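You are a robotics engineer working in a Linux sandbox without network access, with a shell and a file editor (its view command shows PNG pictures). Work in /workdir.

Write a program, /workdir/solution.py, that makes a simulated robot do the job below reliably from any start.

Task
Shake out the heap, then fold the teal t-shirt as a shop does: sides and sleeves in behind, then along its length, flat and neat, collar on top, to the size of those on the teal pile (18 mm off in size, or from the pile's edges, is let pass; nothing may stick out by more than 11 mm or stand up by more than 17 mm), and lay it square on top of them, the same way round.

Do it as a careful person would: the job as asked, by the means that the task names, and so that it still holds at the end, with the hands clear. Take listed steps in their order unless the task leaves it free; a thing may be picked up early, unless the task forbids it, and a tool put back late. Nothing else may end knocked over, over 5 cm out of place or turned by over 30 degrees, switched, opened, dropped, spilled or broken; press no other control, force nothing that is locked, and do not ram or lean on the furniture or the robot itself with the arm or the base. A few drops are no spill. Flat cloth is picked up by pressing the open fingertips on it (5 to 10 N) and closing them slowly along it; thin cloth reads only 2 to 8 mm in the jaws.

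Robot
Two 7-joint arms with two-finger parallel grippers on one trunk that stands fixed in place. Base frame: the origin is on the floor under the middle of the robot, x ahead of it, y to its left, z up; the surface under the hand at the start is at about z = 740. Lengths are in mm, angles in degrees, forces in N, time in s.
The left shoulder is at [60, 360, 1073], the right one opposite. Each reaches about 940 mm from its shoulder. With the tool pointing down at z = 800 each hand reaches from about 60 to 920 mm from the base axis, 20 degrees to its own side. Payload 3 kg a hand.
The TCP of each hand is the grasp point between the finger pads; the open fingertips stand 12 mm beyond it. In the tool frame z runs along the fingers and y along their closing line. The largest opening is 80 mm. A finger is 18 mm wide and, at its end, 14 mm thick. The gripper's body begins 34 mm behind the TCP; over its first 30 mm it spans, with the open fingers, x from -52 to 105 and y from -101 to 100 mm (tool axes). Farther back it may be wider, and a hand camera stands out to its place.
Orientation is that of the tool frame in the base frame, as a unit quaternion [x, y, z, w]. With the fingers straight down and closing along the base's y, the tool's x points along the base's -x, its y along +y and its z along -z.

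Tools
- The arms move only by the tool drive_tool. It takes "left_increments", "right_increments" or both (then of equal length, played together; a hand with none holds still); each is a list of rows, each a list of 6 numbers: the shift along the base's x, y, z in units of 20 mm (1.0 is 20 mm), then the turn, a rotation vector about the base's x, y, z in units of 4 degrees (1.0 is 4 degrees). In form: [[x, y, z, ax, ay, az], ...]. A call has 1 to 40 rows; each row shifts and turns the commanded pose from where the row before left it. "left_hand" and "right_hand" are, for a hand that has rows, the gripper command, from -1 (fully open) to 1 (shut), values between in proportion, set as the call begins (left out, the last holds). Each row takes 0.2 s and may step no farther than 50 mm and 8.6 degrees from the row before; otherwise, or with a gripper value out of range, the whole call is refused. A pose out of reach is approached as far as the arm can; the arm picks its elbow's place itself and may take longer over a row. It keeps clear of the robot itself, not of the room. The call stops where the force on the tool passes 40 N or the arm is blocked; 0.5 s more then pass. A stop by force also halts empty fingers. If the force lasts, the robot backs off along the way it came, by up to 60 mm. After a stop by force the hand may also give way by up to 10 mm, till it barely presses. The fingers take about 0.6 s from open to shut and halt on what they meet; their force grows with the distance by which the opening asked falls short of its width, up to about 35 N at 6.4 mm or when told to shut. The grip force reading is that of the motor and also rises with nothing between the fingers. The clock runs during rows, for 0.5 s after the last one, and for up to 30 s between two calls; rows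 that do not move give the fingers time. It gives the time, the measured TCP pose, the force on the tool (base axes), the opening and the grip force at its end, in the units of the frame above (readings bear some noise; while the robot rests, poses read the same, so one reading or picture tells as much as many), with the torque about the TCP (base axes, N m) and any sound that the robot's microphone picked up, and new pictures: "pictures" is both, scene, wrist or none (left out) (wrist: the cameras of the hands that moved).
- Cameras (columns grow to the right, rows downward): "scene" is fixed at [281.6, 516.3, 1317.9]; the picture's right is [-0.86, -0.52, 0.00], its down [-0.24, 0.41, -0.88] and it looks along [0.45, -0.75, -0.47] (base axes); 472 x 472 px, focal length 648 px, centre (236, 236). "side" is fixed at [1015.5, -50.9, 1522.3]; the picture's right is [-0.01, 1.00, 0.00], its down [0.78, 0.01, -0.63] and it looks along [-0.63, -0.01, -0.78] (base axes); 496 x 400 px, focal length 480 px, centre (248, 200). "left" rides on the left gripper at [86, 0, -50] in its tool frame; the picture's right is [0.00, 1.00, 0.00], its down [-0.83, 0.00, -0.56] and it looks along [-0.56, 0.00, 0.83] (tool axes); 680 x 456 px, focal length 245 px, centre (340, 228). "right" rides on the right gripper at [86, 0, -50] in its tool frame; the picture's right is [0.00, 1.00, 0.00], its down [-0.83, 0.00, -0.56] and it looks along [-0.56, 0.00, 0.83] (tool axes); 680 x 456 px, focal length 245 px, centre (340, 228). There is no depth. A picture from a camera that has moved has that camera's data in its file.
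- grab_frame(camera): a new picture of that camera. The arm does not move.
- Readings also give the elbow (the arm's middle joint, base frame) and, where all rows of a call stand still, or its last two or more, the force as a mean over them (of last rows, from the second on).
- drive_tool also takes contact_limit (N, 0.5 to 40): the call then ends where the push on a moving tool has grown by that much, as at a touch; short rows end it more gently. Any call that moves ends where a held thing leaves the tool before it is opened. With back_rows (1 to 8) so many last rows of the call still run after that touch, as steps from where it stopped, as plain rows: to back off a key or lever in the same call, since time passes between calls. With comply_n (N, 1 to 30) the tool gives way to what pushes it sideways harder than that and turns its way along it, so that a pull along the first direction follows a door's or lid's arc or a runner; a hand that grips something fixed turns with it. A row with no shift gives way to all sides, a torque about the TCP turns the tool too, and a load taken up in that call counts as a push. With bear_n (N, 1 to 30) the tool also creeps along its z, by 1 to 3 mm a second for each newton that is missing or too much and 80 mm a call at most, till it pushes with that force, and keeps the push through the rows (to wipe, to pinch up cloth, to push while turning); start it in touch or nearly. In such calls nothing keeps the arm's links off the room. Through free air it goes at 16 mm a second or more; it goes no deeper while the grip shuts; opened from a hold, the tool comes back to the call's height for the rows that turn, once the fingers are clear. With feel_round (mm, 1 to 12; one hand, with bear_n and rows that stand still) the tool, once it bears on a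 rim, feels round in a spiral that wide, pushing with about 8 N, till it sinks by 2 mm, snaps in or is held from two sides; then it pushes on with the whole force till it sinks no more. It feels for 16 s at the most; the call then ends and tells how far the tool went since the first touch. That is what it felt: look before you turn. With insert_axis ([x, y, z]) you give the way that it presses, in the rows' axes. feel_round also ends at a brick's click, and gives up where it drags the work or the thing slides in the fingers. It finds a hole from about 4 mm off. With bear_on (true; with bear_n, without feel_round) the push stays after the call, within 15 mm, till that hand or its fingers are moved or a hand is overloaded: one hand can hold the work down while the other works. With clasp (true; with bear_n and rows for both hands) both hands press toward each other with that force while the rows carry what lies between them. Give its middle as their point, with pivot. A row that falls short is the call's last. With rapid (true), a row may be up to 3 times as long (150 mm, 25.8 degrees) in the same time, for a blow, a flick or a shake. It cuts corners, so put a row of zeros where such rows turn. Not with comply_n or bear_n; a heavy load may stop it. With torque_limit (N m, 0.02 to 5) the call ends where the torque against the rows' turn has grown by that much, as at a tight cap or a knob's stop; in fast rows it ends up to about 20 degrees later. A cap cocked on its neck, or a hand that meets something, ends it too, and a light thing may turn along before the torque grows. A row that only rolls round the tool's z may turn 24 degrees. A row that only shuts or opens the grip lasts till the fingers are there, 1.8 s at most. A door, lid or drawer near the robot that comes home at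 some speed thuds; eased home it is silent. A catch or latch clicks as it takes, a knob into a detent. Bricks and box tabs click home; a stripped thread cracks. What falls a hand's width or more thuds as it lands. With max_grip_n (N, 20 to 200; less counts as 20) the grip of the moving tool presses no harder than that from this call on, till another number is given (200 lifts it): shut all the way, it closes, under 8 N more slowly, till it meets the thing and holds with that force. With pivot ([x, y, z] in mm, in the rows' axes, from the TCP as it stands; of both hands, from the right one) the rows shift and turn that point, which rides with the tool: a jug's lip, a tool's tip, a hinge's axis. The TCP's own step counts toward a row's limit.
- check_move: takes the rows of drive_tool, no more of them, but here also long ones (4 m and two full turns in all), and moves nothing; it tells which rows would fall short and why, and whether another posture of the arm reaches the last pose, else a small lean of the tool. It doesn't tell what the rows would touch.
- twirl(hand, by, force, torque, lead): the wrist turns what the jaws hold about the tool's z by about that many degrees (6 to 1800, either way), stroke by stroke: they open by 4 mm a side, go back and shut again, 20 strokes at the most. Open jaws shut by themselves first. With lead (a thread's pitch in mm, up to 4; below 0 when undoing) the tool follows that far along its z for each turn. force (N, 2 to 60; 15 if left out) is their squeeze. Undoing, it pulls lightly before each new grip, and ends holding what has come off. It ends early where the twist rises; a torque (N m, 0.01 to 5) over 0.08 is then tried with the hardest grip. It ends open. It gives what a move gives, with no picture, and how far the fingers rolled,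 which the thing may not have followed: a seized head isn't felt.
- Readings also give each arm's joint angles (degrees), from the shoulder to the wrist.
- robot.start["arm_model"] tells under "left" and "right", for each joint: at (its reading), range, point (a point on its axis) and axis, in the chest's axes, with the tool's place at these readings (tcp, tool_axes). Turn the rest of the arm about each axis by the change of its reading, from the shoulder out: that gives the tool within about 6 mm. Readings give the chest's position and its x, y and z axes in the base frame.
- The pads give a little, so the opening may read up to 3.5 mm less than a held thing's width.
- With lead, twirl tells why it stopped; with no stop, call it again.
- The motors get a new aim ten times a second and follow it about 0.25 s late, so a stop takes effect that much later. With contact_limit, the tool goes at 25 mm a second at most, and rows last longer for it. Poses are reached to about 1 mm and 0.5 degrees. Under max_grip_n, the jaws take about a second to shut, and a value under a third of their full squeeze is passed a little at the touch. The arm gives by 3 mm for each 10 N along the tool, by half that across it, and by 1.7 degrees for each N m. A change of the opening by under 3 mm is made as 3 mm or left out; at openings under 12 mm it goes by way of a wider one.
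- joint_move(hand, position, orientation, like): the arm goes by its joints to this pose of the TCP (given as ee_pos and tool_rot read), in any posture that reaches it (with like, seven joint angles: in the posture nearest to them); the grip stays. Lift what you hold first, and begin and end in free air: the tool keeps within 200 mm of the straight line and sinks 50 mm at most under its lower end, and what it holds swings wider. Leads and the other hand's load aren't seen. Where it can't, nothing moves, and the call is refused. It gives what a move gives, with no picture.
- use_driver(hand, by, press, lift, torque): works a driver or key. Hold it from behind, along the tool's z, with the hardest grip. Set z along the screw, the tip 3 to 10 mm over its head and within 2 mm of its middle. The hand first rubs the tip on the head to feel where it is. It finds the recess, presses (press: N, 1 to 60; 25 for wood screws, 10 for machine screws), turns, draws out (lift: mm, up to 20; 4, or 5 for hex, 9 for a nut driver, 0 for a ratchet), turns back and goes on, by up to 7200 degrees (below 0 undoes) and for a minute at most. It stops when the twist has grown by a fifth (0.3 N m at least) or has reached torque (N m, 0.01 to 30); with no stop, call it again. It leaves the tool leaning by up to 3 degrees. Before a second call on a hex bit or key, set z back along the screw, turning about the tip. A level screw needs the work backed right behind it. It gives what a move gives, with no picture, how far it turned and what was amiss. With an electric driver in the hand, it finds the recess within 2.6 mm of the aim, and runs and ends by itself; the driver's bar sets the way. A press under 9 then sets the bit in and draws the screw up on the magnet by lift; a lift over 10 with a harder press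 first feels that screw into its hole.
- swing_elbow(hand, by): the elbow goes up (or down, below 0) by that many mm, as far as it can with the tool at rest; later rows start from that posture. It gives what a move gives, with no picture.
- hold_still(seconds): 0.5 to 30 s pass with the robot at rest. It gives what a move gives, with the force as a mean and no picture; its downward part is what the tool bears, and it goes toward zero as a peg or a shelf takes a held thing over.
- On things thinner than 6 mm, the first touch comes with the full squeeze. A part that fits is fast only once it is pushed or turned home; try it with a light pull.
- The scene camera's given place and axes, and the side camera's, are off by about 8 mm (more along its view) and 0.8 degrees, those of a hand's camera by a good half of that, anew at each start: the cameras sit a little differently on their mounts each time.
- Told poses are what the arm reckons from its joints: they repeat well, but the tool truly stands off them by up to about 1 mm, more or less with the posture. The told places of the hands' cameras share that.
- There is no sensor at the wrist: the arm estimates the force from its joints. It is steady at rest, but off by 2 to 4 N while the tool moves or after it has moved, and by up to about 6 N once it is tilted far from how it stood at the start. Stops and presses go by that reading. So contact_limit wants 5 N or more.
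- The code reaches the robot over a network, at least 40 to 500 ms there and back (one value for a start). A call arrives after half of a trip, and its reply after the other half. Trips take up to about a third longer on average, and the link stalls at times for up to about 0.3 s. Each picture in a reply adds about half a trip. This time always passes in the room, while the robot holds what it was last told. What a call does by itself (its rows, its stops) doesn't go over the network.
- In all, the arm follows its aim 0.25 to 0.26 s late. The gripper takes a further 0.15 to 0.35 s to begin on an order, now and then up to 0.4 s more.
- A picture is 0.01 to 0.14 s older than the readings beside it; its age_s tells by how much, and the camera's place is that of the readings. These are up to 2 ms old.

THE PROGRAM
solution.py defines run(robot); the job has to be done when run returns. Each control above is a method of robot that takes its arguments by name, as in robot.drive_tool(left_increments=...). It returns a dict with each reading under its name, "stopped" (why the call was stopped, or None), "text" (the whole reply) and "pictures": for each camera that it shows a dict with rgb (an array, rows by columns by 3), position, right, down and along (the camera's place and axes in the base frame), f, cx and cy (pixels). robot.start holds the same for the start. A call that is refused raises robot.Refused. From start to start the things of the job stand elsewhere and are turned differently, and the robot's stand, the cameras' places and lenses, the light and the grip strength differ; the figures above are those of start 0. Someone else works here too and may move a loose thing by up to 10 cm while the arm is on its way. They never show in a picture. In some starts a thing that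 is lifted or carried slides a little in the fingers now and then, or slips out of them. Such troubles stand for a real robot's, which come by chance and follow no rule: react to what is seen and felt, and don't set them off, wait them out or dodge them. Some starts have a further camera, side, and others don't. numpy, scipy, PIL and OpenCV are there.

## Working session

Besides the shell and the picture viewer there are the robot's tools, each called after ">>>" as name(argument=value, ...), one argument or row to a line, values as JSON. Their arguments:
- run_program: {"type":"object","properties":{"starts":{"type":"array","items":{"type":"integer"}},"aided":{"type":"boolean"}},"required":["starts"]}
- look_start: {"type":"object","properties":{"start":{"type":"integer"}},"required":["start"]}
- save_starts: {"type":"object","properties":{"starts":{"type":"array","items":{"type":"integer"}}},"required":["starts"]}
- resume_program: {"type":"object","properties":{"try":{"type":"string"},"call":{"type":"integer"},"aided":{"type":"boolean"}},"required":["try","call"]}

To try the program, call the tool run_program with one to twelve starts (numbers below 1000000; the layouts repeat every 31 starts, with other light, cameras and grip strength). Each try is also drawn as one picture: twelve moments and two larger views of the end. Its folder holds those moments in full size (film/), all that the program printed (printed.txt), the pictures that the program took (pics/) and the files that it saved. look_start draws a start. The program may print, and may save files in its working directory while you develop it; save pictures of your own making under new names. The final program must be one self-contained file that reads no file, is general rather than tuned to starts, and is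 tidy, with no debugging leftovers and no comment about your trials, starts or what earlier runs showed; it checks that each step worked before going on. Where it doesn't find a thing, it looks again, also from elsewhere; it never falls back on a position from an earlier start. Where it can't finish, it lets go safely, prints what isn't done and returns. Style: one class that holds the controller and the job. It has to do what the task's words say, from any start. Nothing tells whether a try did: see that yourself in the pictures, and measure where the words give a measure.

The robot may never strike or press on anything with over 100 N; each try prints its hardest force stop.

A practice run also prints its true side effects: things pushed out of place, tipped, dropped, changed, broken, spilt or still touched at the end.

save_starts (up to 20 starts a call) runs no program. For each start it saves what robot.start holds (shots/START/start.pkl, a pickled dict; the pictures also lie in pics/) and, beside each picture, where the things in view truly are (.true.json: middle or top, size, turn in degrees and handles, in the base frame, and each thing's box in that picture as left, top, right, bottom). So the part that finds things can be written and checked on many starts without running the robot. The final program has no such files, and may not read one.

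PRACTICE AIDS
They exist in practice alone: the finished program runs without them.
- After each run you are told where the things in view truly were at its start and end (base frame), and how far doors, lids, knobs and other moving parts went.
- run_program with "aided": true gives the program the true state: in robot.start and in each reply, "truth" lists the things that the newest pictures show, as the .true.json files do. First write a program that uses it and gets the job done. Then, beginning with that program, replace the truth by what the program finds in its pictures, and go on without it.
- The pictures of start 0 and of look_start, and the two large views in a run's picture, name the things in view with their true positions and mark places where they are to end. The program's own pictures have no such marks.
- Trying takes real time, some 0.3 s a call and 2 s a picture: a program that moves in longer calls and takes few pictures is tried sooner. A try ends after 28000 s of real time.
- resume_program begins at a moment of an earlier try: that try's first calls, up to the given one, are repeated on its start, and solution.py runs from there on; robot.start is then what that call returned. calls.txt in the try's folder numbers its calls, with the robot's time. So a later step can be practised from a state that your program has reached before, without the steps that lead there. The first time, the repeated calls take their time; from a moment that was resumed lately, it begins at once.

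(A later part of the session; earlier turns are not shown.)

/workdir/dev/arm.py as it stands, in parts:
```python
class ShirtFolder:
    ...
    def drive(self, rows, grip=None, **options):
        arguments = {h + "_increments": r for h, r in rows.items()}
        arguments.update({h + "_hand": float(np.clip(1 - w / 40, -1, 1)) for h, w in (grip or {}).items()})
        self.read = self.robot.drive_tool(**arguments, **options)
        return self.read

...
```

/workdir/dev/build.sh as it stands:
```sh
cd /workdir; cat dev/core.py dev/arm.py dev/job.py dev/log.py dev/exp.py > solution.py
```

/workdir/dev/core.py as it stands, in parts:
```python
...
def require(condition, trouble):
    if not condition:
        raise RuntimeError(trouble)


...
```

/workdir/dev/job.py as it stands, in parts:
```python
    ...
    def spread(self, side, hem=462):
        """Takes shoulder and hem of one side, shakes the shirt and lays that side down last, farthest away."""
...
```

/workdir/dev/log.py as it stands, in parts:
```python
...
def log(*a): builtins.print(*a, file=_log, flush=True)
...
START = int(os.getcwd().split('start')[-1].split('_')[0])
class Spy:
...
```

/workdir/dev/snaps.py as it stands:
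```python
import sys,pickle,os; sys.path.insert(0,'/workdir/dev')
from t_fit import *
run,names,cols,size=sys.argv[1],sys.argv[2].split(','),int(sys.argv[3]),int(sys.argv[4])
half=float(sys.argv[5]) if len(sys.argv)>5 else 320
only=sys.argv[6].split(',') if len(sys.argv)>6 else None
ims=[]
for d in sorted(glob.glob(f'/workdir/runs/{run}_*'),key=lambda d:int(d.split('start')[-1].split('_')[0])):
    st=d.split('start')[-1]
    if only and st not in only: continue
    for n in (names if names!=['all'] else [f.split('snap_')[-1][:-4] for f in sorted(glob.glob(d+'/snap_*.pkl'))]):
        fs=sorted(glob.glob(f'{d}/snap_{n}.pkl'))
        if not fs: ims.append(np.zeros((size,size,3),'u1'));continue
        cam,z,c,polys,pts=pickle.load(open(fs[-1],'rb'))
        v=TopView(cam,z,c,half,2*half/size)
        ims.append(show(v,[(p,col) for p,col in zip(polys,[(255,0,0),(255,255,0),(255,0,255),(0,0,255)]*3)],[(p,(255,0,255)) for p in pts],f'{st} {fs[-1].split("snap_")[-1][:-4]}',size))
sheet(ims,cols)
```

View /tmp/t.png

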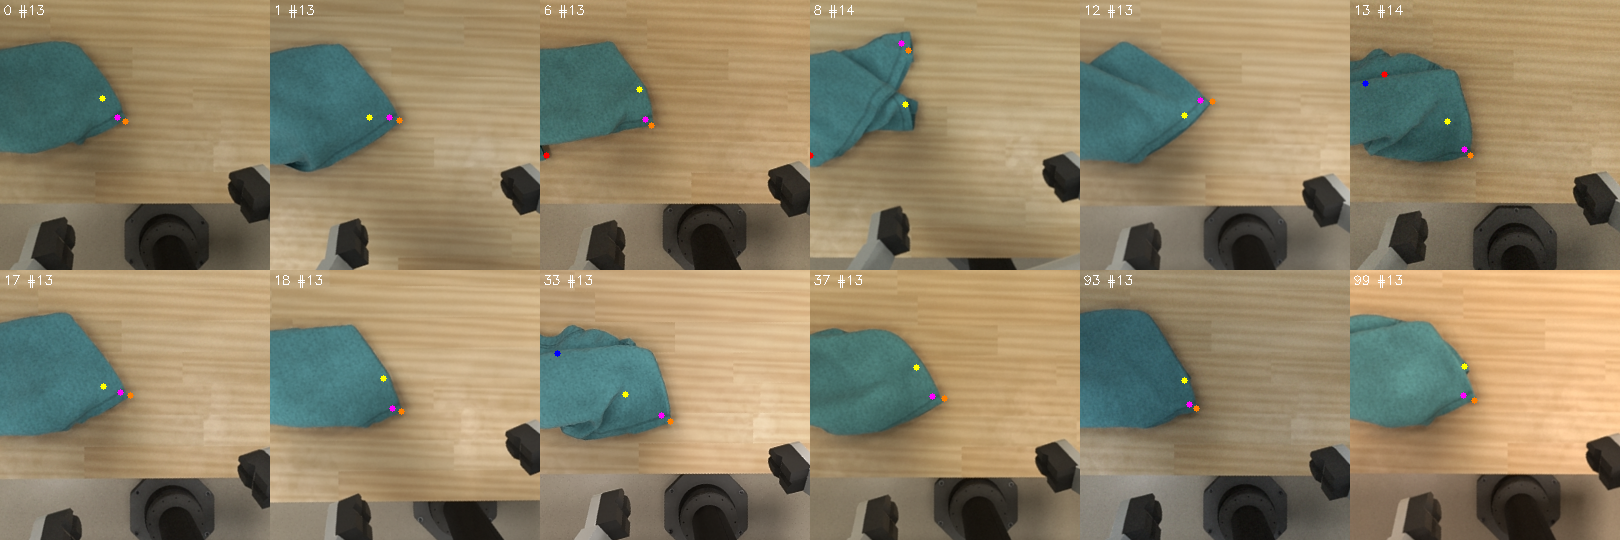

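View /tmp/m.png

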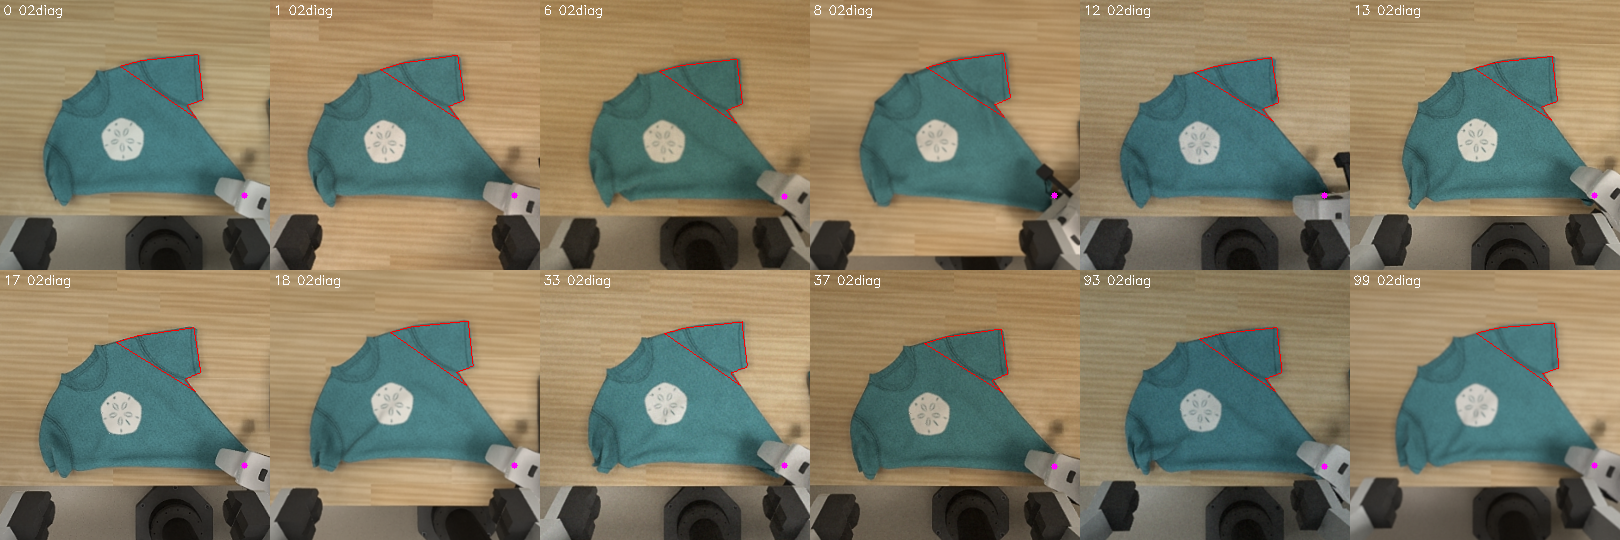

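```bash
cd /workdir && cat > dev/exp.py <<'EOF'
class Forced(Dev):
    mode = 0
    def once(a, mode):
        if a.mode == mode: a.mode = 0; log('FORCED', mode); return True
    def fold_far_side(a):
        require(not a.once(2), 'forced')
        super().fold_far_side()
    def follow(a, steps, *x, **k):
        if a.once(3):
            super().follow(steps[:3], *x, **k)
            a.drive({'left': [[0] * 6] * 3}, {'left': 40}); a.drive({'left': [[0] * 6] * 3}, {'left': 0})
            steps = steps[3:]
        super().follow(steps, *x, **k)
    def check_stack(a):
        super().check_stack()
        require(not a.once(4), 'forced')
    def shake_out(a):
        super().shake_out()
        if a.once(5): a.spread(-1); a.spread(-1); require(a.face_up, 'flip')
def run(robot):
    a = Forced(Spy(robot)); a.SCAN = True; a.TRIES = 5; a.mode = START // 31
    a.run()
EOF
sh dev/build.sh && python3 dev/dry.py 0; tail -5 /tmp/dry_start0/log.txt
```

```text
#82 look/check_stack r3 t=147.0 (1.4/0) l:[500, 400, 1020] F[0, 0, 0] w80.0 r:[588, -259, 1082] F[0, 0, 0] w80.0
     ! 
   widths -92/91 -92/92 -91/91 -91/92 -91/92 -91/92 -91/92 -91/91 - length 207 max 184
STACK [-105, -92] [102, 93] print [[-38, 1]]
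STATE 06stack 82
```

>>> run_program(
  starts=[13,14,35,15,16,17,1,8,62,99,134,173],
  aided=true,
)

```text
start 13: the program ran to its end; ended at 250 s after 97 calls; force stops 3, the hardest at 40 N; side effects: none; picture: runs/039_start13/film.png
truly, at the start (base frame, mm): teal t-shirt middle [684.0, -28.0, 770.0], its own corners (two of the hem, then the upper outer ends) [[621.0, 22.0, 742.0], [662.0, -50.0, 745.0], [638.0, -102.0, 741.0], [669.0, 75.0, 741.0]], the middle of its top edge [764.0, -91.0, 749.0], 18% lying open; folded teal t-shirt middle [773.0, -313.0, 771.0], turned -98.0 degrees
truly, at the end (base frame, mm): teal t-shirt middle [744.0, -310.0, 793.0], its own corners (two of the hem, then the upper outer ends) [[879.0, -297.0, 793.0], [864.0, -347.0, 790.0], [780.0, -251.0, 795.0], [769.0, -340.0, 791.0]], the middle of its top edge [856.0, -322.0, 799.0], 26% lying open; folded teal t-shirt middle [759.0, -316.0, 771.0], turned -94.0 degrees; folded teal t-shirt middle [766.0, -317.0, 750.0], turned -97.0 degrees

start 14: the program ran to its end; ended at 227 s after 95 calls; force stops 0; side effects: none; picture: runs/039_start14/film.png
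truly, at the start (base frame, mm): teal t-shirt middle [678.0, -37.0, 770.0], its own corners (two of the hem, then the upper outer ends) [[605.0, -5.0, 742.0], [663.0, -64.0, 745.0], [653.0, -120.0, 741.0], [638.0, 60.0, 741.0]], the middle of its top edge [772.0, -77.0, 749.0], 18% lying open; folded teal t-shirt middle [720.0, -341.0, 771.0], turned -89.0 degrees; folded teal t-shirt middle [728.0, -337.0, 750.0], turned -92.0 degrees
truly, at the end (base frame, mm): teal t-shirt middle [708.0, -337.0, 794.0], its own corners (two of the hem, then the upper outer ends) [[843.0, -304.0, 791.0], [815.0, -376.0, 799.0], [762.0, -298.0, 796.0], [735.0, -334.0, 791.0]], the middle of its top edge [824.0, -337.0, 796.0], 27% lying open; folded teal t-shirt middle [715.0, -337.0, 771.0], turned -88.0 degrees; folded teal t-shirt middle [723.0, -333.0, 750.0], turned -91.0 degrees

start 35: the program ran to its end; ended at 519 s after 217 calls; force stops 0; side effects: none; picture: runs/039_start35/film.png
truly, at the start (base frame, mm): teal t-shirt middle [600.0, 162.0, 770.0], its own corners (two of the hem, then the upper outer ends) [[521.0, 149.0, 742.0], [601.0, 131.0, 745.0], [623.0, 79.0, 741.0], [513.0, 221.0, 741.0]], the middle of its top edge [700.0, 179.0, 749.0], 18% lying open; folded teal t-shirt middle [524.0, -158.0, 771.0], turned -89.0 degrees; folded teal t-shirt middle [532.0, -153.0, 750.0], turned -91.0 degrees
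truly, at the end (base frame, mm): teal t-shirt middle [513.0, -160.0, 794.0], its own corners (two of the hem, then the upper outer ends) [[616.0, -131.0, 796.0], [612.0, -230.0, 788.0], [560.0, -142.0, 794.0], [539.0, -187.0, 792.0]], the middle of its top edge [632.0, -164.0, 783.0], 27% lying open; folded teal t-shirt middle [524.0, -157.0, 771.0], turned -88.0 degrees; folded teal t-shirt middle [532.0, -153.0, 750.0], turned -91.0 degrees
Setback: the shirt does not lie square on the pile.
Setback: the shirt does not lie flat.

start 15: the program ran to its end; ended at 221 s after 83 calls; force stops 0; side effects: none; picture: runs/039_start15/film.png
truly, at the start (base frame, mm): teal t-shirt middle [546.0, -63.0, 770.0], its own corners (two of the hem, then the upper outer ends) [[474.0, -29.0, 742.0], [530.0, -89.0, 745.0], [519.0, -145.0, 741.0], [508.0, 35.0, 741.0]], the middle of its top edge [639.0, -105.0, 749.0], 17% lying open; folded teal t-shirt middle [582.0, -354.0, 771.0], turned -91.0 degrees; folded teal t-shirt middle [591.0, -352.0, 750.0], turned -94.0 degrees
truly, at the end (base frame, mm): teal t-shirt middle [573.0, -350.0, 793.0], its own corners (two of the hem, then the upper outer ends) [[696.0, -323.0, 789.0], [691.0, -456.0, 799.0], [610.0, -312.0, 798.0], [619.0, -377.0, 786.0]], the middle of its top edge [692.0, -344.0, 796.0], 27% lying open; folded teal t-shirt middle [582.0, -354.0, 771.0], turned -91.0 degrees; folded teal t-shirt middle [591.0, -352.0, 750.0], turned -94.0 degrees

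start 16: the program ran to its end; ended at 204 s after 83 calls; force stops 1, the hardest at 40 N; side effects: none; picture: runs/039_start16/film.png
truly, at the start (base frame, mm): teal t-shirt middle [617.0, 8.0, 770.0], its own corners (two of the hem, then the upper outer ends) [[539.0, 27.0, 742.0], [607.0, -21.0, 745.0], [607.0, -77.0, 741.0], [560.0, 96.0, 741.0]], the middle of its top edge [717.0, -14.0, 749.0], 18% lying open; folded teal t-shirt middle [621.0, -215.0, 771.0], turned -93.0 degrees; folded teal t-shirt middle [630.0, -215.0, 750.0], turned -96.0 degrees
truly, at the end (base frame, mm): teal t-shirt middle [609.0, -214.0, 795.0], its own corners (two of the hem, then the upper outer ends) [[739.0, -203.0, 784.0], [727.0, -277.0, 783.0], [645.0, -185.0, 807.0], [642.0, -227.0, 793.0]], the middle of its top edge [727.0, -231.0, 790.0], 27% lying open; folded teal t-shirt middle [621.0, -215.0, 771.0], turned -93.0 degrees; folded teal t-shirt middle [630.0, -215.0, 750.0], turned -96.0 degrees

start 17: the program ran to its end; ended at 192 s after 82 calls; force stops 0; side effects: none; picture: runs/039_start17/film.png
truly, at the start (base frame, mm): teal t-shirt middle [645.0, 54.0, 770.0], its own corners (two of the hem, then the upper outer ends) [[571.0, 85.0, 742.0], [630.0, 27.0, 745.0], [621.0, -29.0, 741.0], [604.0, 150.0, 741.0]], the middle of its top edge [740.0, 15.0, 749.0], 18% lying open; folded teal t-shirt middle [679.0, -209.0, 771.0], turned -93.0 degrees; folded teal t-shirt middle [689.0, -209.0, 750.0], turned -96.0 degrees
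truly, at the end (base frame, mm): teal t-shirt middle [668.0, -203.0, 794.0], its own corners (two of the hem, then the upper outer ends) [[800.0, -150.0, 794.0], [789.0, -251.0, 790.0], [713.0, -174.0, 800.0], [706.0, -216.0, 789.0]], the middle of its top edge [781.0, -213.0, 799.0], 27% lying open; folded teal t-shirt middle [680.0, -209.0, 771.0], turned -93.0 degrees; folded teal t-shirt middle [689.0, -209.0, 750.0], turned -96.0 degrees

start 1: the program ran to its end; ended at 212 s after 82 calls; force stops 0; side effects: none; picture: runs/039_start1/film.png
truly, at the start (base frame, mm): teal t-shirt middle [431.0, -31.0, 770.0], its own corners (two of the hem, then the upper outer ends) [[354.0, -8.0, 742.0], [419.0, -59.0, 745.0], [416.0, -116.0, 741.0], [379.0, 60.0, 741.0]], the middle of its top edge [529.0, -60.0, 749.0], 18% lying open; folded teal t-shirt middle [476.0, -321.0, 771.0], turned -90.0 degrees; folded teal t-shirt middle [485.0, -317.0, 750.0], turned -92.0 degrees
truly, at the end (base frame, mm): teal t-shirt middle [461.0, -320.0, 795.0], its own corners (two of the hem, then the upper outer ends) [[576.0, -271.0, 790.0], [572.0, -373.0, 787.0], [501.0, -275.0, 800.0], [493.0, -342.0, 792.0]], the middle of its top edge [578.0, -321.0, 786.0], 26% lying open; folded teal t-shirt middle [476.0, -321.0, 771.0], turned -90.0 degrees; folded teal t-shirt middle [485.0, -317.0, 750.0], turned -92.0 degrees

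start 8: the program ran to its end; ended at 206 s after 82 calls; force stops 0; side effects: none; picture: runs/039_start8/film.png
truly, at the start (base frame, mm): teal t-shirt middle [498.0, -17.0, 770.0], its own corners (two of the hem, then the upper outer ends) [[428.0, 25.0, 742.0], [479.0, -41.0, 745.0], [462.0, -95.0, 741.0], [469.0, 84.0, 741.0]], the middle of its top edge [586.0, -68.0, 749.0], 18% lying open; folded teal t-shirt middle [545.0, -282.0, 771.0], turned -83.0 degrees; folded teal t-shirt middle [557.0, -272.0, 750.0], turned -86.0 degrees
truly, at the end (base frame, mm): teal t-shirt middle [532.0, -278.0, 794.0], its own corners (two of the hem, then the upper outer ends) [[650.0, -190.0, 793.0], [641.0, -310.0, 792.0], [574.0, -237.0, 795.0], [568.0, -271.0, 789.0]], the middle of its top edge [648.0, -269.0, 789.0], 26% lying open; folded teal t-shirt middle [545.0, -282.0, 771.0], turned -83.0 degrees; folded teal t-shirt middle [557.0, -272.0, 750.0], turned -86.0 degrees

start 62: the program ran to its end; ended at 332 s after 143 calls; force stops 0; side effects: none; picture: runs/039_start62/film.png
truly, at the start (base frame, mm): teal t-shirt middle [666.0, 7.0, 770.0], its own corners (two of the hem, then the upper outer ends) [[593.0, 39.0, 742.0], [651.0, -20.0, 745.0], [642.0, -76.0, 741.0], [625.0, 103.0, 741.0]], the middle of its top edge [761.0, -32.0, 749.0], 18% lying open; folded teal t-shirt middle [653.0, -269.0, 771.0], turned -82.0 degrees; folded teal t-shirt middle [664.0, -259.0, 750.0], turned -85.0 degrees
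truly, at the end (base frame, mm): teal t-shirt middle [671.0, 170.0, 745.0], its own corners (two of the hem, then the upper outer ends) [[671.0, 367.0, 742.0], [687.0, 286.0, 751.0], [831.0, -59.0, 748.0], [435.0, 214.0, 708.0]], the middle of its top edge [577.0, -11.0, 742.0], 72% lying open; folded teal t-shirt middle [653.0, -269.0, 771.0], turned -82.0 degrees; folded teal t-shirt middle [664.0, -259.0, 750.0], turned -85.0 degrees
Setback: forced.
Setback: the hands did not hold a sleeve and the hem.
Setback: the hands did not hold a sleeve and the hem.
Setback: the hands did not hold a sleeve and the hem.
Setback: the shirt does not lie flat.
Not done: the shirt does not lie folded on the pile.

start 99: the program ran to its end; ended at 373 s after 175 calls; force stops 6, the hardest at 40 N; side effects: none; picture: runs/039_start99/film.png
truly, at the start (base frame, mm): teal t-shirt middle [644.0, -69.0, 770.0], its own corners (two of the hem, then the upper outer ends) [[572.0, -35.0, 742.0], [628.0, -95.0, 745.0], [617.0, -151.0, 741.0], [606.0, 29.0, 741.0]], the middle of its top edge [737.0, -112.0, 749.0], 18% lying open; folded teal t-shirt middle [586.0, -384.0, 771.0], turned -98.0 degrees; folded teal t-shirt middle [596.0, -388.0, 750.0], turned -101.0 degrees
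truly, at the end (base frame, mm): teal t-shirt middle [708.0, 139.0, 752.0], its own corners (two of the hem, then the upper outer ends) [[801.0, -101.0, 742.0], [739.0, 54.0, 742.0], [489.0, 153.0, 741.0], [696.0, 239.0, 749.0]], the middle of its top edge [674.0, 315.0, 742.0], 45% lying open; folded teal t-shirt middle [587.0, -384.0, 771.0], turned -98.0 degrees; folded teal t-shirt middle [596.0, -388.0, 750.0], turned -101.0 degrees
Setback: the pile lies out of reach.
Setback: the hands did not hold a sleeve and the hem.
Setback: the hands did not hold a sleeve and the hem.
Setback: the hands did not hold a sleeve and the hem.
Setback: the shirt does not lie flat.
Not done: the shirt does not lie folded on the pile.

start 134: the program ran to its end; ended at 517 s after 195 calls; force stops 0; side effects: none; picture: runs/039_start134/film.png
truly, at the start (base frame, mm): teal t-shirt middle [539.0, 95.0, 770.0], its own corners (two of the hem, then the upper outer ends) [[472.0, 140.0, 742.0], [518.0, 72.0, 745.0], [499.0, 18.0, 741.0], [516.0, 198.0, 741.0]], the middle of its top edge [624.0, 39.0, 749.0], 18% lying open; folded teal t-shirt middle [525.0, -174.0, 771.0], turned -87.0 degrees; folded teal t-shirt middle [535.0, -168.0, 750.0], turned -90.0 degrees
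truly, at the end (base frame, mm): teal t-shirt middle [511.0, 186.0, 751.0], its own corners (two of the hem, then the upper outer ends) [[455.0, 395.0, 766.0], [537.0, 294.0, 746.0], [532.0, 10.0, 747.0], [727.0, 215.0, 747.0]], the middle of its top edge [539.0, 1.0, 744.0], 46% lying open; folded teal t-shirt middle [525.0, -174.0, 771.0], turned -87.0 degrees; folded teal t-shirt middle [535.0, -168.0, 750.0], turned -90.0 degrees
Setback: forced.
Setback: the shirt does not lie flat.
Setback: the hands did not hold a sleeve and the hem.
Setback: the hands did not hold a sleeve and the hem.
Setback: the hands did not hold a sleeve and the hem.
Not done: the shirt does not lie folded on the pile.

start 173: the program ran to its end; ended at 264 s after 105 calls; force stops 0; side effects: none; picture: runs/039_start173/film.png
truly, at the start (base frame, mm): teal t-shirt middle [594.0, 110.0, 770.0], its own corners (two of the hem, then the upper outer ends) [[517.0, 134.0, 742.0], [582.0, 82.0, 745.0], [579.0, 25.0, 741.0], [543.0, 202.0, 741.0]], the middle of its top edge [692.0, 81.0, 749.0], 18% lying open; folded teal t-shirt middle [572.0, -134.0, 771.0], turned -91.0 degrees; folded teal t-shirt middle [581.0, -131.0, 750.0], turned -93.0 degrees
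truly, at the end (base frame, mm): teal t-shirt middle [556.0, -135.0, 793.0], its own corners (two of the hem, then the upper outer ends) [[681.0, -107.0, 787.0], [662.0, -206.0, 789.0], [601.0, -138.0, 790.0], [591.0, -130.0, 787.0]], the middle of its top edge [670.0, -143.0, 789.0], 27% lying open; folded teal t-shirt middle [572.0, -134.0, 771.0], turned -91.0 degrees; folded teal t-shirt middle [581.0, -131.0, 750.0], turned -93.0 degrees
```

```bash
cd /workdir; for s in 13 14 35 15 16 17 1 8 173; do echo "== $s"; grep 'PRINT\|^fit\|STACK\|TRUE\|widths\|FORCED' runs/039_start$s/log.txt | cut -c1-230; done; python3 dev/snaps.py 039 all 9 205 340 62,99,134,35
```

```text
== 13
fit diag 1.0 [795, 303, -137] True
fit flat 0.61 [665, 350, 269] True
fit one 1.0 [615, 352, 272] True
fit two 0.98 [617, 350, 270] True
   widths -88/98 -90/97 -93/100 -96/102 -96/103 -97/103 -96/103 -94/104 -86/95 length 241 max 200
STACK [-128, -97] [113, 104] print [[-57, 3]]
   TRUE corners [-118, -89] [113, -78] [112, 81] [-123, 97] hem [114, 34] [105, -18] neck [94, 6] top 32.0 pile [([609, -313], -97.0), ([618, -317], -100.0)]
== 14
fit diag 1.0 [769, 297, -142] True
fit flat 0.63 [663, 353, 270] True
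fit one 0.87 [565, 353, 272] True
fit two 0.96 [572, 349, 269] True
   widths -92/93 -93/95 -95/98 -96/102 -99/105 -103/107 -105/109 -105/110 -103/94 length 247 max 215
STACK [-123, -105] [124, 110] print [[-49, 0]]
   TRUE corners [-120, -88] [89, -104] [123, 75] [-114, 92] hem [125, 34] [97, -38] neck [106, 1] top 32.0 pile [([612, -341], -89.0), ([621, -337], -92.0)]
== 35
fit diag 1.0 [707, 352, -145] True
fit flat 0.47 [634, 464, 273] True
fit one 1.0 [514, 461, 270] True
fit two 0.97 [514, 463, 270] True
   widths -85/99 -88/102 -93/108 -94/113 -96/113 -95/116 -94/116 -92/116 -85/110 length 245 max 211
STACK [-124, -96] [122, 116] print [[-40, 24]]
   TRUE corners [-114, 100] [-121, -88] [97, -81] [90, 120] hem [108, 58] [90, -56] neck [118, 26] top 35.0 pile [([524, -157], -89.0), ([532, -153], -91.0)]
PRINT Setback: the shirt does not lie square on the pile.
fit diag 0.78 [614, 359, -133] False
fit flat 0.5 [424, 411, 335] False
PRINT Setback: the shirt does not lie flat.
fit diag 0.77 [583, 471, -122] False
fit flat 0.57 [620, 481, 272] False
fit flat 0.72 [637, 477, 267] True
fit one 0.96 [514, 461, 270] True
fit two 0.98 [514, 459, 268] True
   widths -100/99 -99/101 -99/98 -100/99 -100/99 -101/101 -101/101 -98/101 -97/95 length 237 max 202
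STACK [-120, -101] [118, 101] print [[-33, -1]]
   TRUE corners [-108, 100] [-115, -99] [106, -98] [102, 94] hem [94, 26] [90, -73] neck [110, -7] top 32.0 pile [([524, -157], -88.0), ([532, -153], -91.0)]
== 15
fit diag 1.0 [726, 303, -141] True
fit flat 0.63 [619, 355, 269] True
fit one 0.88 [513, 348, 269] True
fit two 0.97 [515, 348, 269] True
   widths -90/91 -91/96 -94/103 -96/107 -97/111 -99/114 -106/115 -107/115 -103/110 length 242 max 224
STACK [-124, -108] [119, 116] print [[-50, 15]]
   TRUE corners [-116, -90] [110, -102] [89, 117] [-114, 92] hem [114, 39] [115, -94] neck [111, 18] top 36.0 pile [([582, -354], -91.0), ([591, -352], -94.0)]
== 16
fit diag 1.0 [768, 377, -143] True
fit flat 0.59 [676, 431, 269] True
fit one 0.95 [562, 413, 270] True
fit two 0.95 [559, 408, 271] True
   widths -101/94 -102/97 -99/100 -100/102 -101/104 -103/103 -104/104 -105/103 -99/97 length 244 max 209
STACK [-123, -105] [122, 105] print [[-52, -3]]
   TRUE corners [-112, -98] [83, -105] [87, 101] [-113, 91] hem [117, 23] [112, -52] neck [108, -6] top 37.0 pile [([621, -215], -93.0), ([630, -215], -96.0)]
== 17
fit diag 1.0 [765, 380, -141] True
fit flat 0.6 [669, 437, 269] True
fit one 0.88 [565, 417, 270] True
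fit two 0.93 [563, 415, 270] True
   widths -95/99 -94/101 -95/104 -99/109 -98/111 -102/110 -104/109 -104/109 -96/102 length 241 max 215
STACK [-123, -105] [118, 111] print [[-52, 2]]
   TRUE corners [-107, -95] [84, -105] [104, 98] [-118, 98] hem [117, 69] [114, -33] neck [103, 4] top 31.0 pile [([680, -209], -93.0), ([689, -209], -96.0)]
== 1
fit diag 1.0 [713, 293, -141] True
fit flat 0.64 [556, 353, 269] True
fit one 0.92 [514, 350, 270] True
fit two 0.97 [514, 346, 270] True
   widths -90/97 -91/98 -94/97 -96/97 -97/101 -100/101 -99/102 -99/102 -92/103 length 238 max 203
STACK [-125, -100] [113, 104] print [[-48, 5]]
   TRUE corners [-116, 99] [-117, -92] [93, -90] [92, 102] hem [101, 53] [99, -49] neck [104, 3] top 35.0 pile [([476, -321], -90.0), ([485, -317], -92.0)]
== 8
fit diag 1.0 [711, 313, -140] True
fit flat 0.7 [574, 363, 270] True
fit one 0.99 [512, 352, 271] True
fit two 0.98 [517, 349, 270] True
   widths -93/94 -93/97 -95/98 -98/100 -100/102 -100/106 -100/110 -99/109 -96/107 length 238 max 211
STACK [-124, -100] [114, 111] print [[-48, 5]]
   TRUE corners [-122, 89] [-119, -91] [90, -96] [103, 102] hem [112, 83] [93, -36] neck [103, 5] top 32.0 pile [([545, -282], -83.0), ([557, -272], -86.0)]
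== 173
fit diag 1.0 [729, 446, -142] True
fit flat 0.72 [616, 510, 270] True
FORCED 5
fit flat 0.59 [624, 506, 270] False
fit flat 0.65 [625, 499, 270] True
fit one 0.89 [506, 491, 271] True
fit two 0.95 [499, 483, 271] True
   widths -100/100 -99/101 -95/102 -106/101 -110/102 -112/105 -111/106 -105/107 -98/101 length 239 max 219
STACK [-127, -112] [113, 108] print [[-44, 6]]
   TRUE corners [-115, -97] [92, -100] [84, 105] [-113, 101] hem [109, 32] [94, -68] neck [99, -4] top 33.0 pile [([572, -134], -91.0), ([581, -131], -93.0)]
```

View /tmp/m.png

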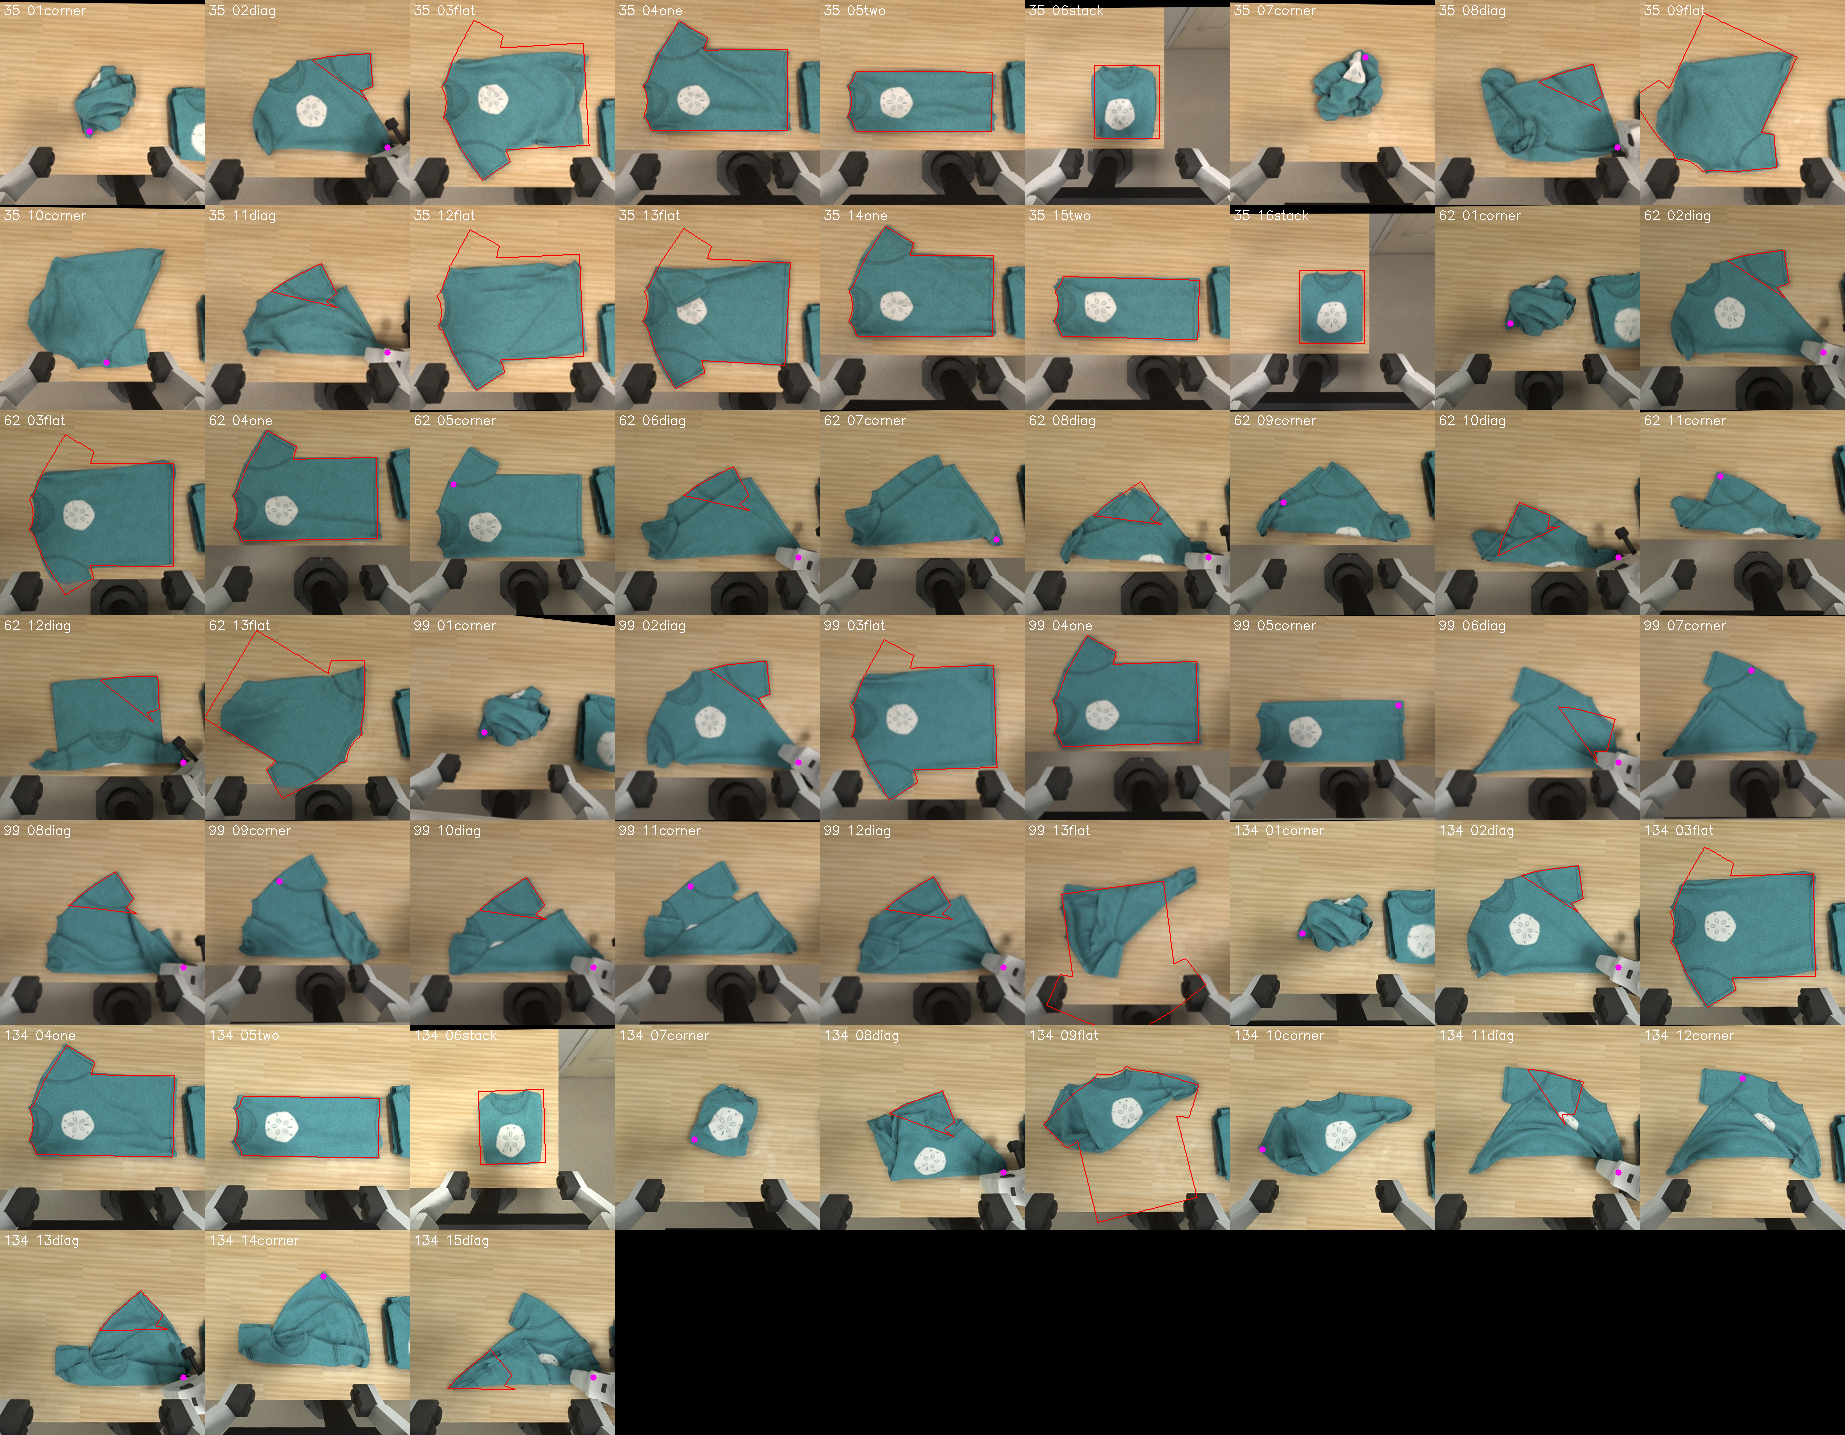

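```bash
cd /workdir && awk '/draw_pile_near/{f=1} f' runs/039_start99/log.txt | grep -v '^      [CT]' | head -75 | cut -c1-250
```

```text
#50 draw_pile_near/attempt r4 t=121.2 (1.6/1) r:[569, -384, 841] F[-1, -1, 0] w79.6
#51 draw_pile_near/attempt r18 t=123.5 (2.3/4) r:[570, -383, 790] F[-2, -1, 4] w79.6
     ! stopped in row 9 (right hand): the force on the tool passed its limit at 40 N (the readings are from after the stop); the commanded pose is now the measured one
#52 draw_pile_near/attempt r3 t=124.7 (1.2/2) r:[570, -383, 878] F[0, -1, -1] w79.6
#53 look/see_pile r4 t=126.2 (1.5/3) l:[499, 401, 1018] F[0, 0, 1] w79.9 r:[510, -385, 1120] F[0, 0, 0] w79.6
PILE True (array([ 586.1, -385. ,   -9.5]), [221, 197]) drawn 0 [([587, -384], -98.0), ([596, -388], -101.0)]
#54 draw_pile_near/attempt r4 t=127.9 (1.7/2) r:[571, -382, 841] F[0, -1, 0] w79.6
#55 draw_pile_near/attempt r18 t=130.2 (2.3/4) r:[571, -382, 790] F[-1, 0, 1] w79.6
     ! stopped in row 9 (right hand): the force on the tool passed its limit at 40 N (the readings are from after the stop); the commanded pose is now the measured one
#56 draw_pile_near/attempt r3 t=131.3 (1.1/2) r:[570, -382, 880] F[0, 0, 0] w79.6
#57 look/see_pile r4 t=132.9 (1.6/3) l:[499, 401, 1019] F[0, -1, 0] w79.9 r:[511, -386, 1121] F[-1, -1, 0] w79.6
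PILE True (array([ 586.2, -384.7,   -9.6]), [221, 197]) drawn 0 [([587, -384], -98.0), ([596, -388], -101.0)]
#58 draw_pile_near/attempt r4 t=134.4 (1.5/1) r:[571, -382, 842] F[0, -1, 1] w79.6
#59 draw_pile_near/attempt r18 t=136.7 (2.3/3) r:[572, -382, 790] F[-2, 0, 4] w79.6
     ! stopped in row 9 (right hand): the force on the tool passed its limit at 40 N (the readings are from after the stop); the commanded pose is now the measured one
#60 draw_pile_near/attempt r3 t=137.9 (1.2/1) r:[572, -382, 879] F[0, 0, -1] w79.6
#61 look/see_pile r4 t=139.6 (1.7/2) l:[499, 402, 1018] F[0, -1, 0] w79.9 r:[511, -385, 1121] F[-1, -1, -1] w79.6
PILE True (array([ 586.4, -385. ,   -9.6]), [221, 197]) drawn 0 [([587, -384], -98.0), ([596, -388], -101.0)]
#62 draw_pile_near/attempt r4 t=141.1 (1.5/1) r:[572, -382, 841] F[-1, -1, 0] w79.6
#63 draw_pile_near/attempt r18 t=142.8 (1.7/2) r:[571, -383, 794] F[0, 0, 1] w79.6
     ! stopped in row 6 (right hand): the force on the tool passed its limit at 40 N (the readings are from after the stop); the commanded pose is now the measured one
#64 draw_pile_near/attempt r3 t=144.0 (1.2/1) r:[572, -382, 883] F[0, 0, 0] w79.6
#65 look/see_pile r4 t=145.5 (1.5/2) l:[499, 402, 1019] F[0, 0, 0] w79.9 r:[511, -385, 1122] F[-1, 0, 0] w79.6
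PILE True (array([ 586.4, -385. ,   -9.6]), [221, 197]) drawn 0 [([587, -384], -98.0), ([596, -388], -101.0)]
#66 draw_pile_near/attempt r4 t=147.3 (1.8/1) r:[572, -382, 843] F[0, -1, -1] w79.6
#67 draw_pile_near/attempt r18 t=149.6 (2.3/3) r:[572, -383, 790] F[-2, 0, 4] w79.6
     ! stopped in row 9 (right hand): the force on the tool passed its limit at 40 N (the readings are from after the stop); the commanded pose is now the measured one
#68 draw_pile_near/attempt r3 t=150.7 (1.1/3) r:[571, -383, 880] F[-2, 0, 0] w79.6
#69 look/see_pile r4 t=152.3 (1.6/3) l:[499, 401, 1019] F[0, 0, 0] w79.9 r:[511, -385, 1121] F[-1, 0, 0] w79.6
PILE True (array([ 586.3, -384.9,   -9.5]), [221, 197]) drawn 0 [([587, -384], -98.0), ([596, -388], -101.0)]
#70 draw_pile_near/attempt r4 t=154.1 (1.8/1) r:[571, -382, 842] F[0, -1, 0] w79.6
#71 draw_pile_near/attempt r18 t=156.4 (2.3/3) r:[570, -382, 790] F[-1, 0, 3] w79.6
     ! stopped in row 9 (right hand): the force on the tool passed its limit at 40 N (the readings are from after the stop); the commanded pose is now the measured one
#72 draw_pile_near/attempt r3 t=158.4 (2.0/2) r:[571, -382, 878] F[0, 0, -1] w79.6
#73 look/see_pile r4 t=159.7 (1.3/2) l:[499, 402, 1019] F[0, 0, 1] w79.9 r:[512, -384, 1121] F[0, 0, 0] w79.6
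PILE True (array([ 586.8, -384.8,   -9.5]), [220, 197]) drawn 0 [([587, -384], -98.0), ([596, -388], -101.0)]
PRINT Setback: the pile lies out of reach.
#74 let_go/put_down r1 t=161.1 (1.4/1) l:[499, 402, 1018] F[0, 0, 1] w69.7 r:[512, -384, 1120] F[0, 0, 0] w69.4
#75 let_go/put_down r3 t=162.4 (1.3/1) l:[499, 402, 1118] F[0, 0, 0] w69.7 r:[512, -385, 1220] F[-2, 0, -1] w69.4
#76 swing/withdraw joint_move 
#77 swing/withdraw joint_move 
#78 look/see_pile r4 t=168.4 (1.4/2) l:[500, 400, 1020] F[0, 1, 1] w79.9 r:[511, -385, 1122] F[-1, 0, -1] w79.6
PILE True (array([ 586.3, -384.9,   -9.5]), [221, 197]) drawn 0 [([587, -384], -98.0), ([596, -388], -101.0)]
pile [ 586.33313997 -384.90427028   -9.51557272] [220.54836348 196.92043061] edge [402, 0, 0] work [675, 348, -90] strip [514, 348, -90]
#79 look/take_corner r4 t=169.9 (1.5/2) l:[492, 102, 1052] F[1, 1, 1] w79.9 r:[500, -401, 1020] F[-1, 0, 0] w79.6
#80 pinch/pinch r7 t=173.5 (3.6/2) l:[605, -119, 780] F[1, 1, 0] w49.6
#81 pinch/pinch r2 t=174.5 (1.0/4) l:[606, -119, 756] F[1, 1, 2] w50.0
#82 pinch/pinch r1 t=176.7 (2.2/21) l:[606, -119, 755] F[2, 2, 7] w6.8
#83 lay_diagonal/shake_out r10 t=179.4 (2.7/29) l:[550, 11, 1314] F[0, -1, -1] w6.5
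#84 shake/lay_diagonal r4 t=181.4 (2.0/21) l:[550, 10, 1314] F[0, 1, 0] w6.5
#85 lay_diagonal/shake_out r18 t=185.6 (4.2/50) l:[550, 611, 798] F[1, -1, 0] w6.5
#86 look/lay_diagonal r7 t=188.0 (2.4/28) r:[480, 156, 982] F[0, 0, -1] w79.6
#87 pinch/pinch r5 t=189.7 (1.7/19) r:[521, 173, 780] F[0, 0, 1] w43.5
#88 pinch/pinch r2 t=190.7 (1.0/11) r:[521, 173, 756] F[0, -1, 0] w43.5
#89 pinch/pinch r1 t=192.1 (1.4/17) r:[521, 173, 756] F[0, 1, 6] w3.7
#90 lay_diagonal/shake_out r10 t=194.7 (2.6/32) l:[600, 370, 1178] F[0, -2, 0] w6.8 r:[601, -119, 1178] F[-1, 2, -2] w3.7
#91 shake/lay_diagonal r4 t=196.1 (1.4/20) l:[602, 371, 1177] F[2, -3, -1] w6.8 r:[603, -120, 1178] F[-1, 2, -1] w3.7
#92 lay_diagonal/shake_out r16 t=200.1 (4.0/45) l:[451, 355, 762] F[2, 0, 4] w6.8 r:[451, -121, 761] F[0, 1, 0] w3.7
#93 let_go/lay_diagonal r1 t=202.3 (2.2/22) l:[451, 355, 762] F[0, 1, 1] w70.0
#94 let_go/lay_diagonal r2 t=203.6 (1.3/16) l:[450, 355, 850] F[1, -1, 0] w70.0
#95 look/see_shirt r5 t=206.3 (2.7/21) l:[525, 150, 1170] F[1, 0, 1] w79.9
fit diag 0.33 [633, 180, -163] False
STATE 06diag 95
PRINT Setback: the hands did not hold a sleeve and the hem.
#96 let_go/put_down r1 t=207.8 (1.5/10) l:[525, 151, 1170] F[0, 0, 1] w70.0 r:[452, -121, 761] F[0, -1, 0] w69.7
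#97 let_go/put_down r3 t=209.0 (1.2/6) l:[525, 151, 1270] F[1, 0, 1] w70.0 r:[452, -121, 860] F[0, -1, -2] w69.7
#98 swing/withdraw joint_move 
#99 swing/withdraw joint_move 
#100 look/see_pile r4 t=214.6 (1.4/2) l:[500, 400, 1020] F[0, -1, 0] w79.9 r:[511, -384, 1122] F[0, -2, 0] w79.6
PILE True (array([ 586.2, -384.9,   -9.6]), [221, 197]) drawn 0 [([587, -384], -98.0), ([596, -388], -101.0)]
pile [ 586.22995253 -384.91787438   -9.60843801] [220.57781847 196.85896653] edge [402, 0, 0] work [675, 348, -90] strip [514, 348, -90]
#101 look/take_corner r4 t=216.3 (1.7/2) l:[470, 106, 1052] F[2, 1, 0] w79.9 r:[500, -400, 1020] F[0, 0, 0] w79.6
#102 pinch/pinch r7 t=219.1 (2.8/2) l:[699, 75, 779] F[0, 0, 2] w50.0
#103 pinch/pinch r2 t=220.1 (1.0/4) l:[700, 75, 756] F[-1, 0, 2] w50.0
#104 pinch/pinch r1 t=222.7 (2.6/18) l:[700, 74, 755] F[-1, -1, 7] w3.7
```

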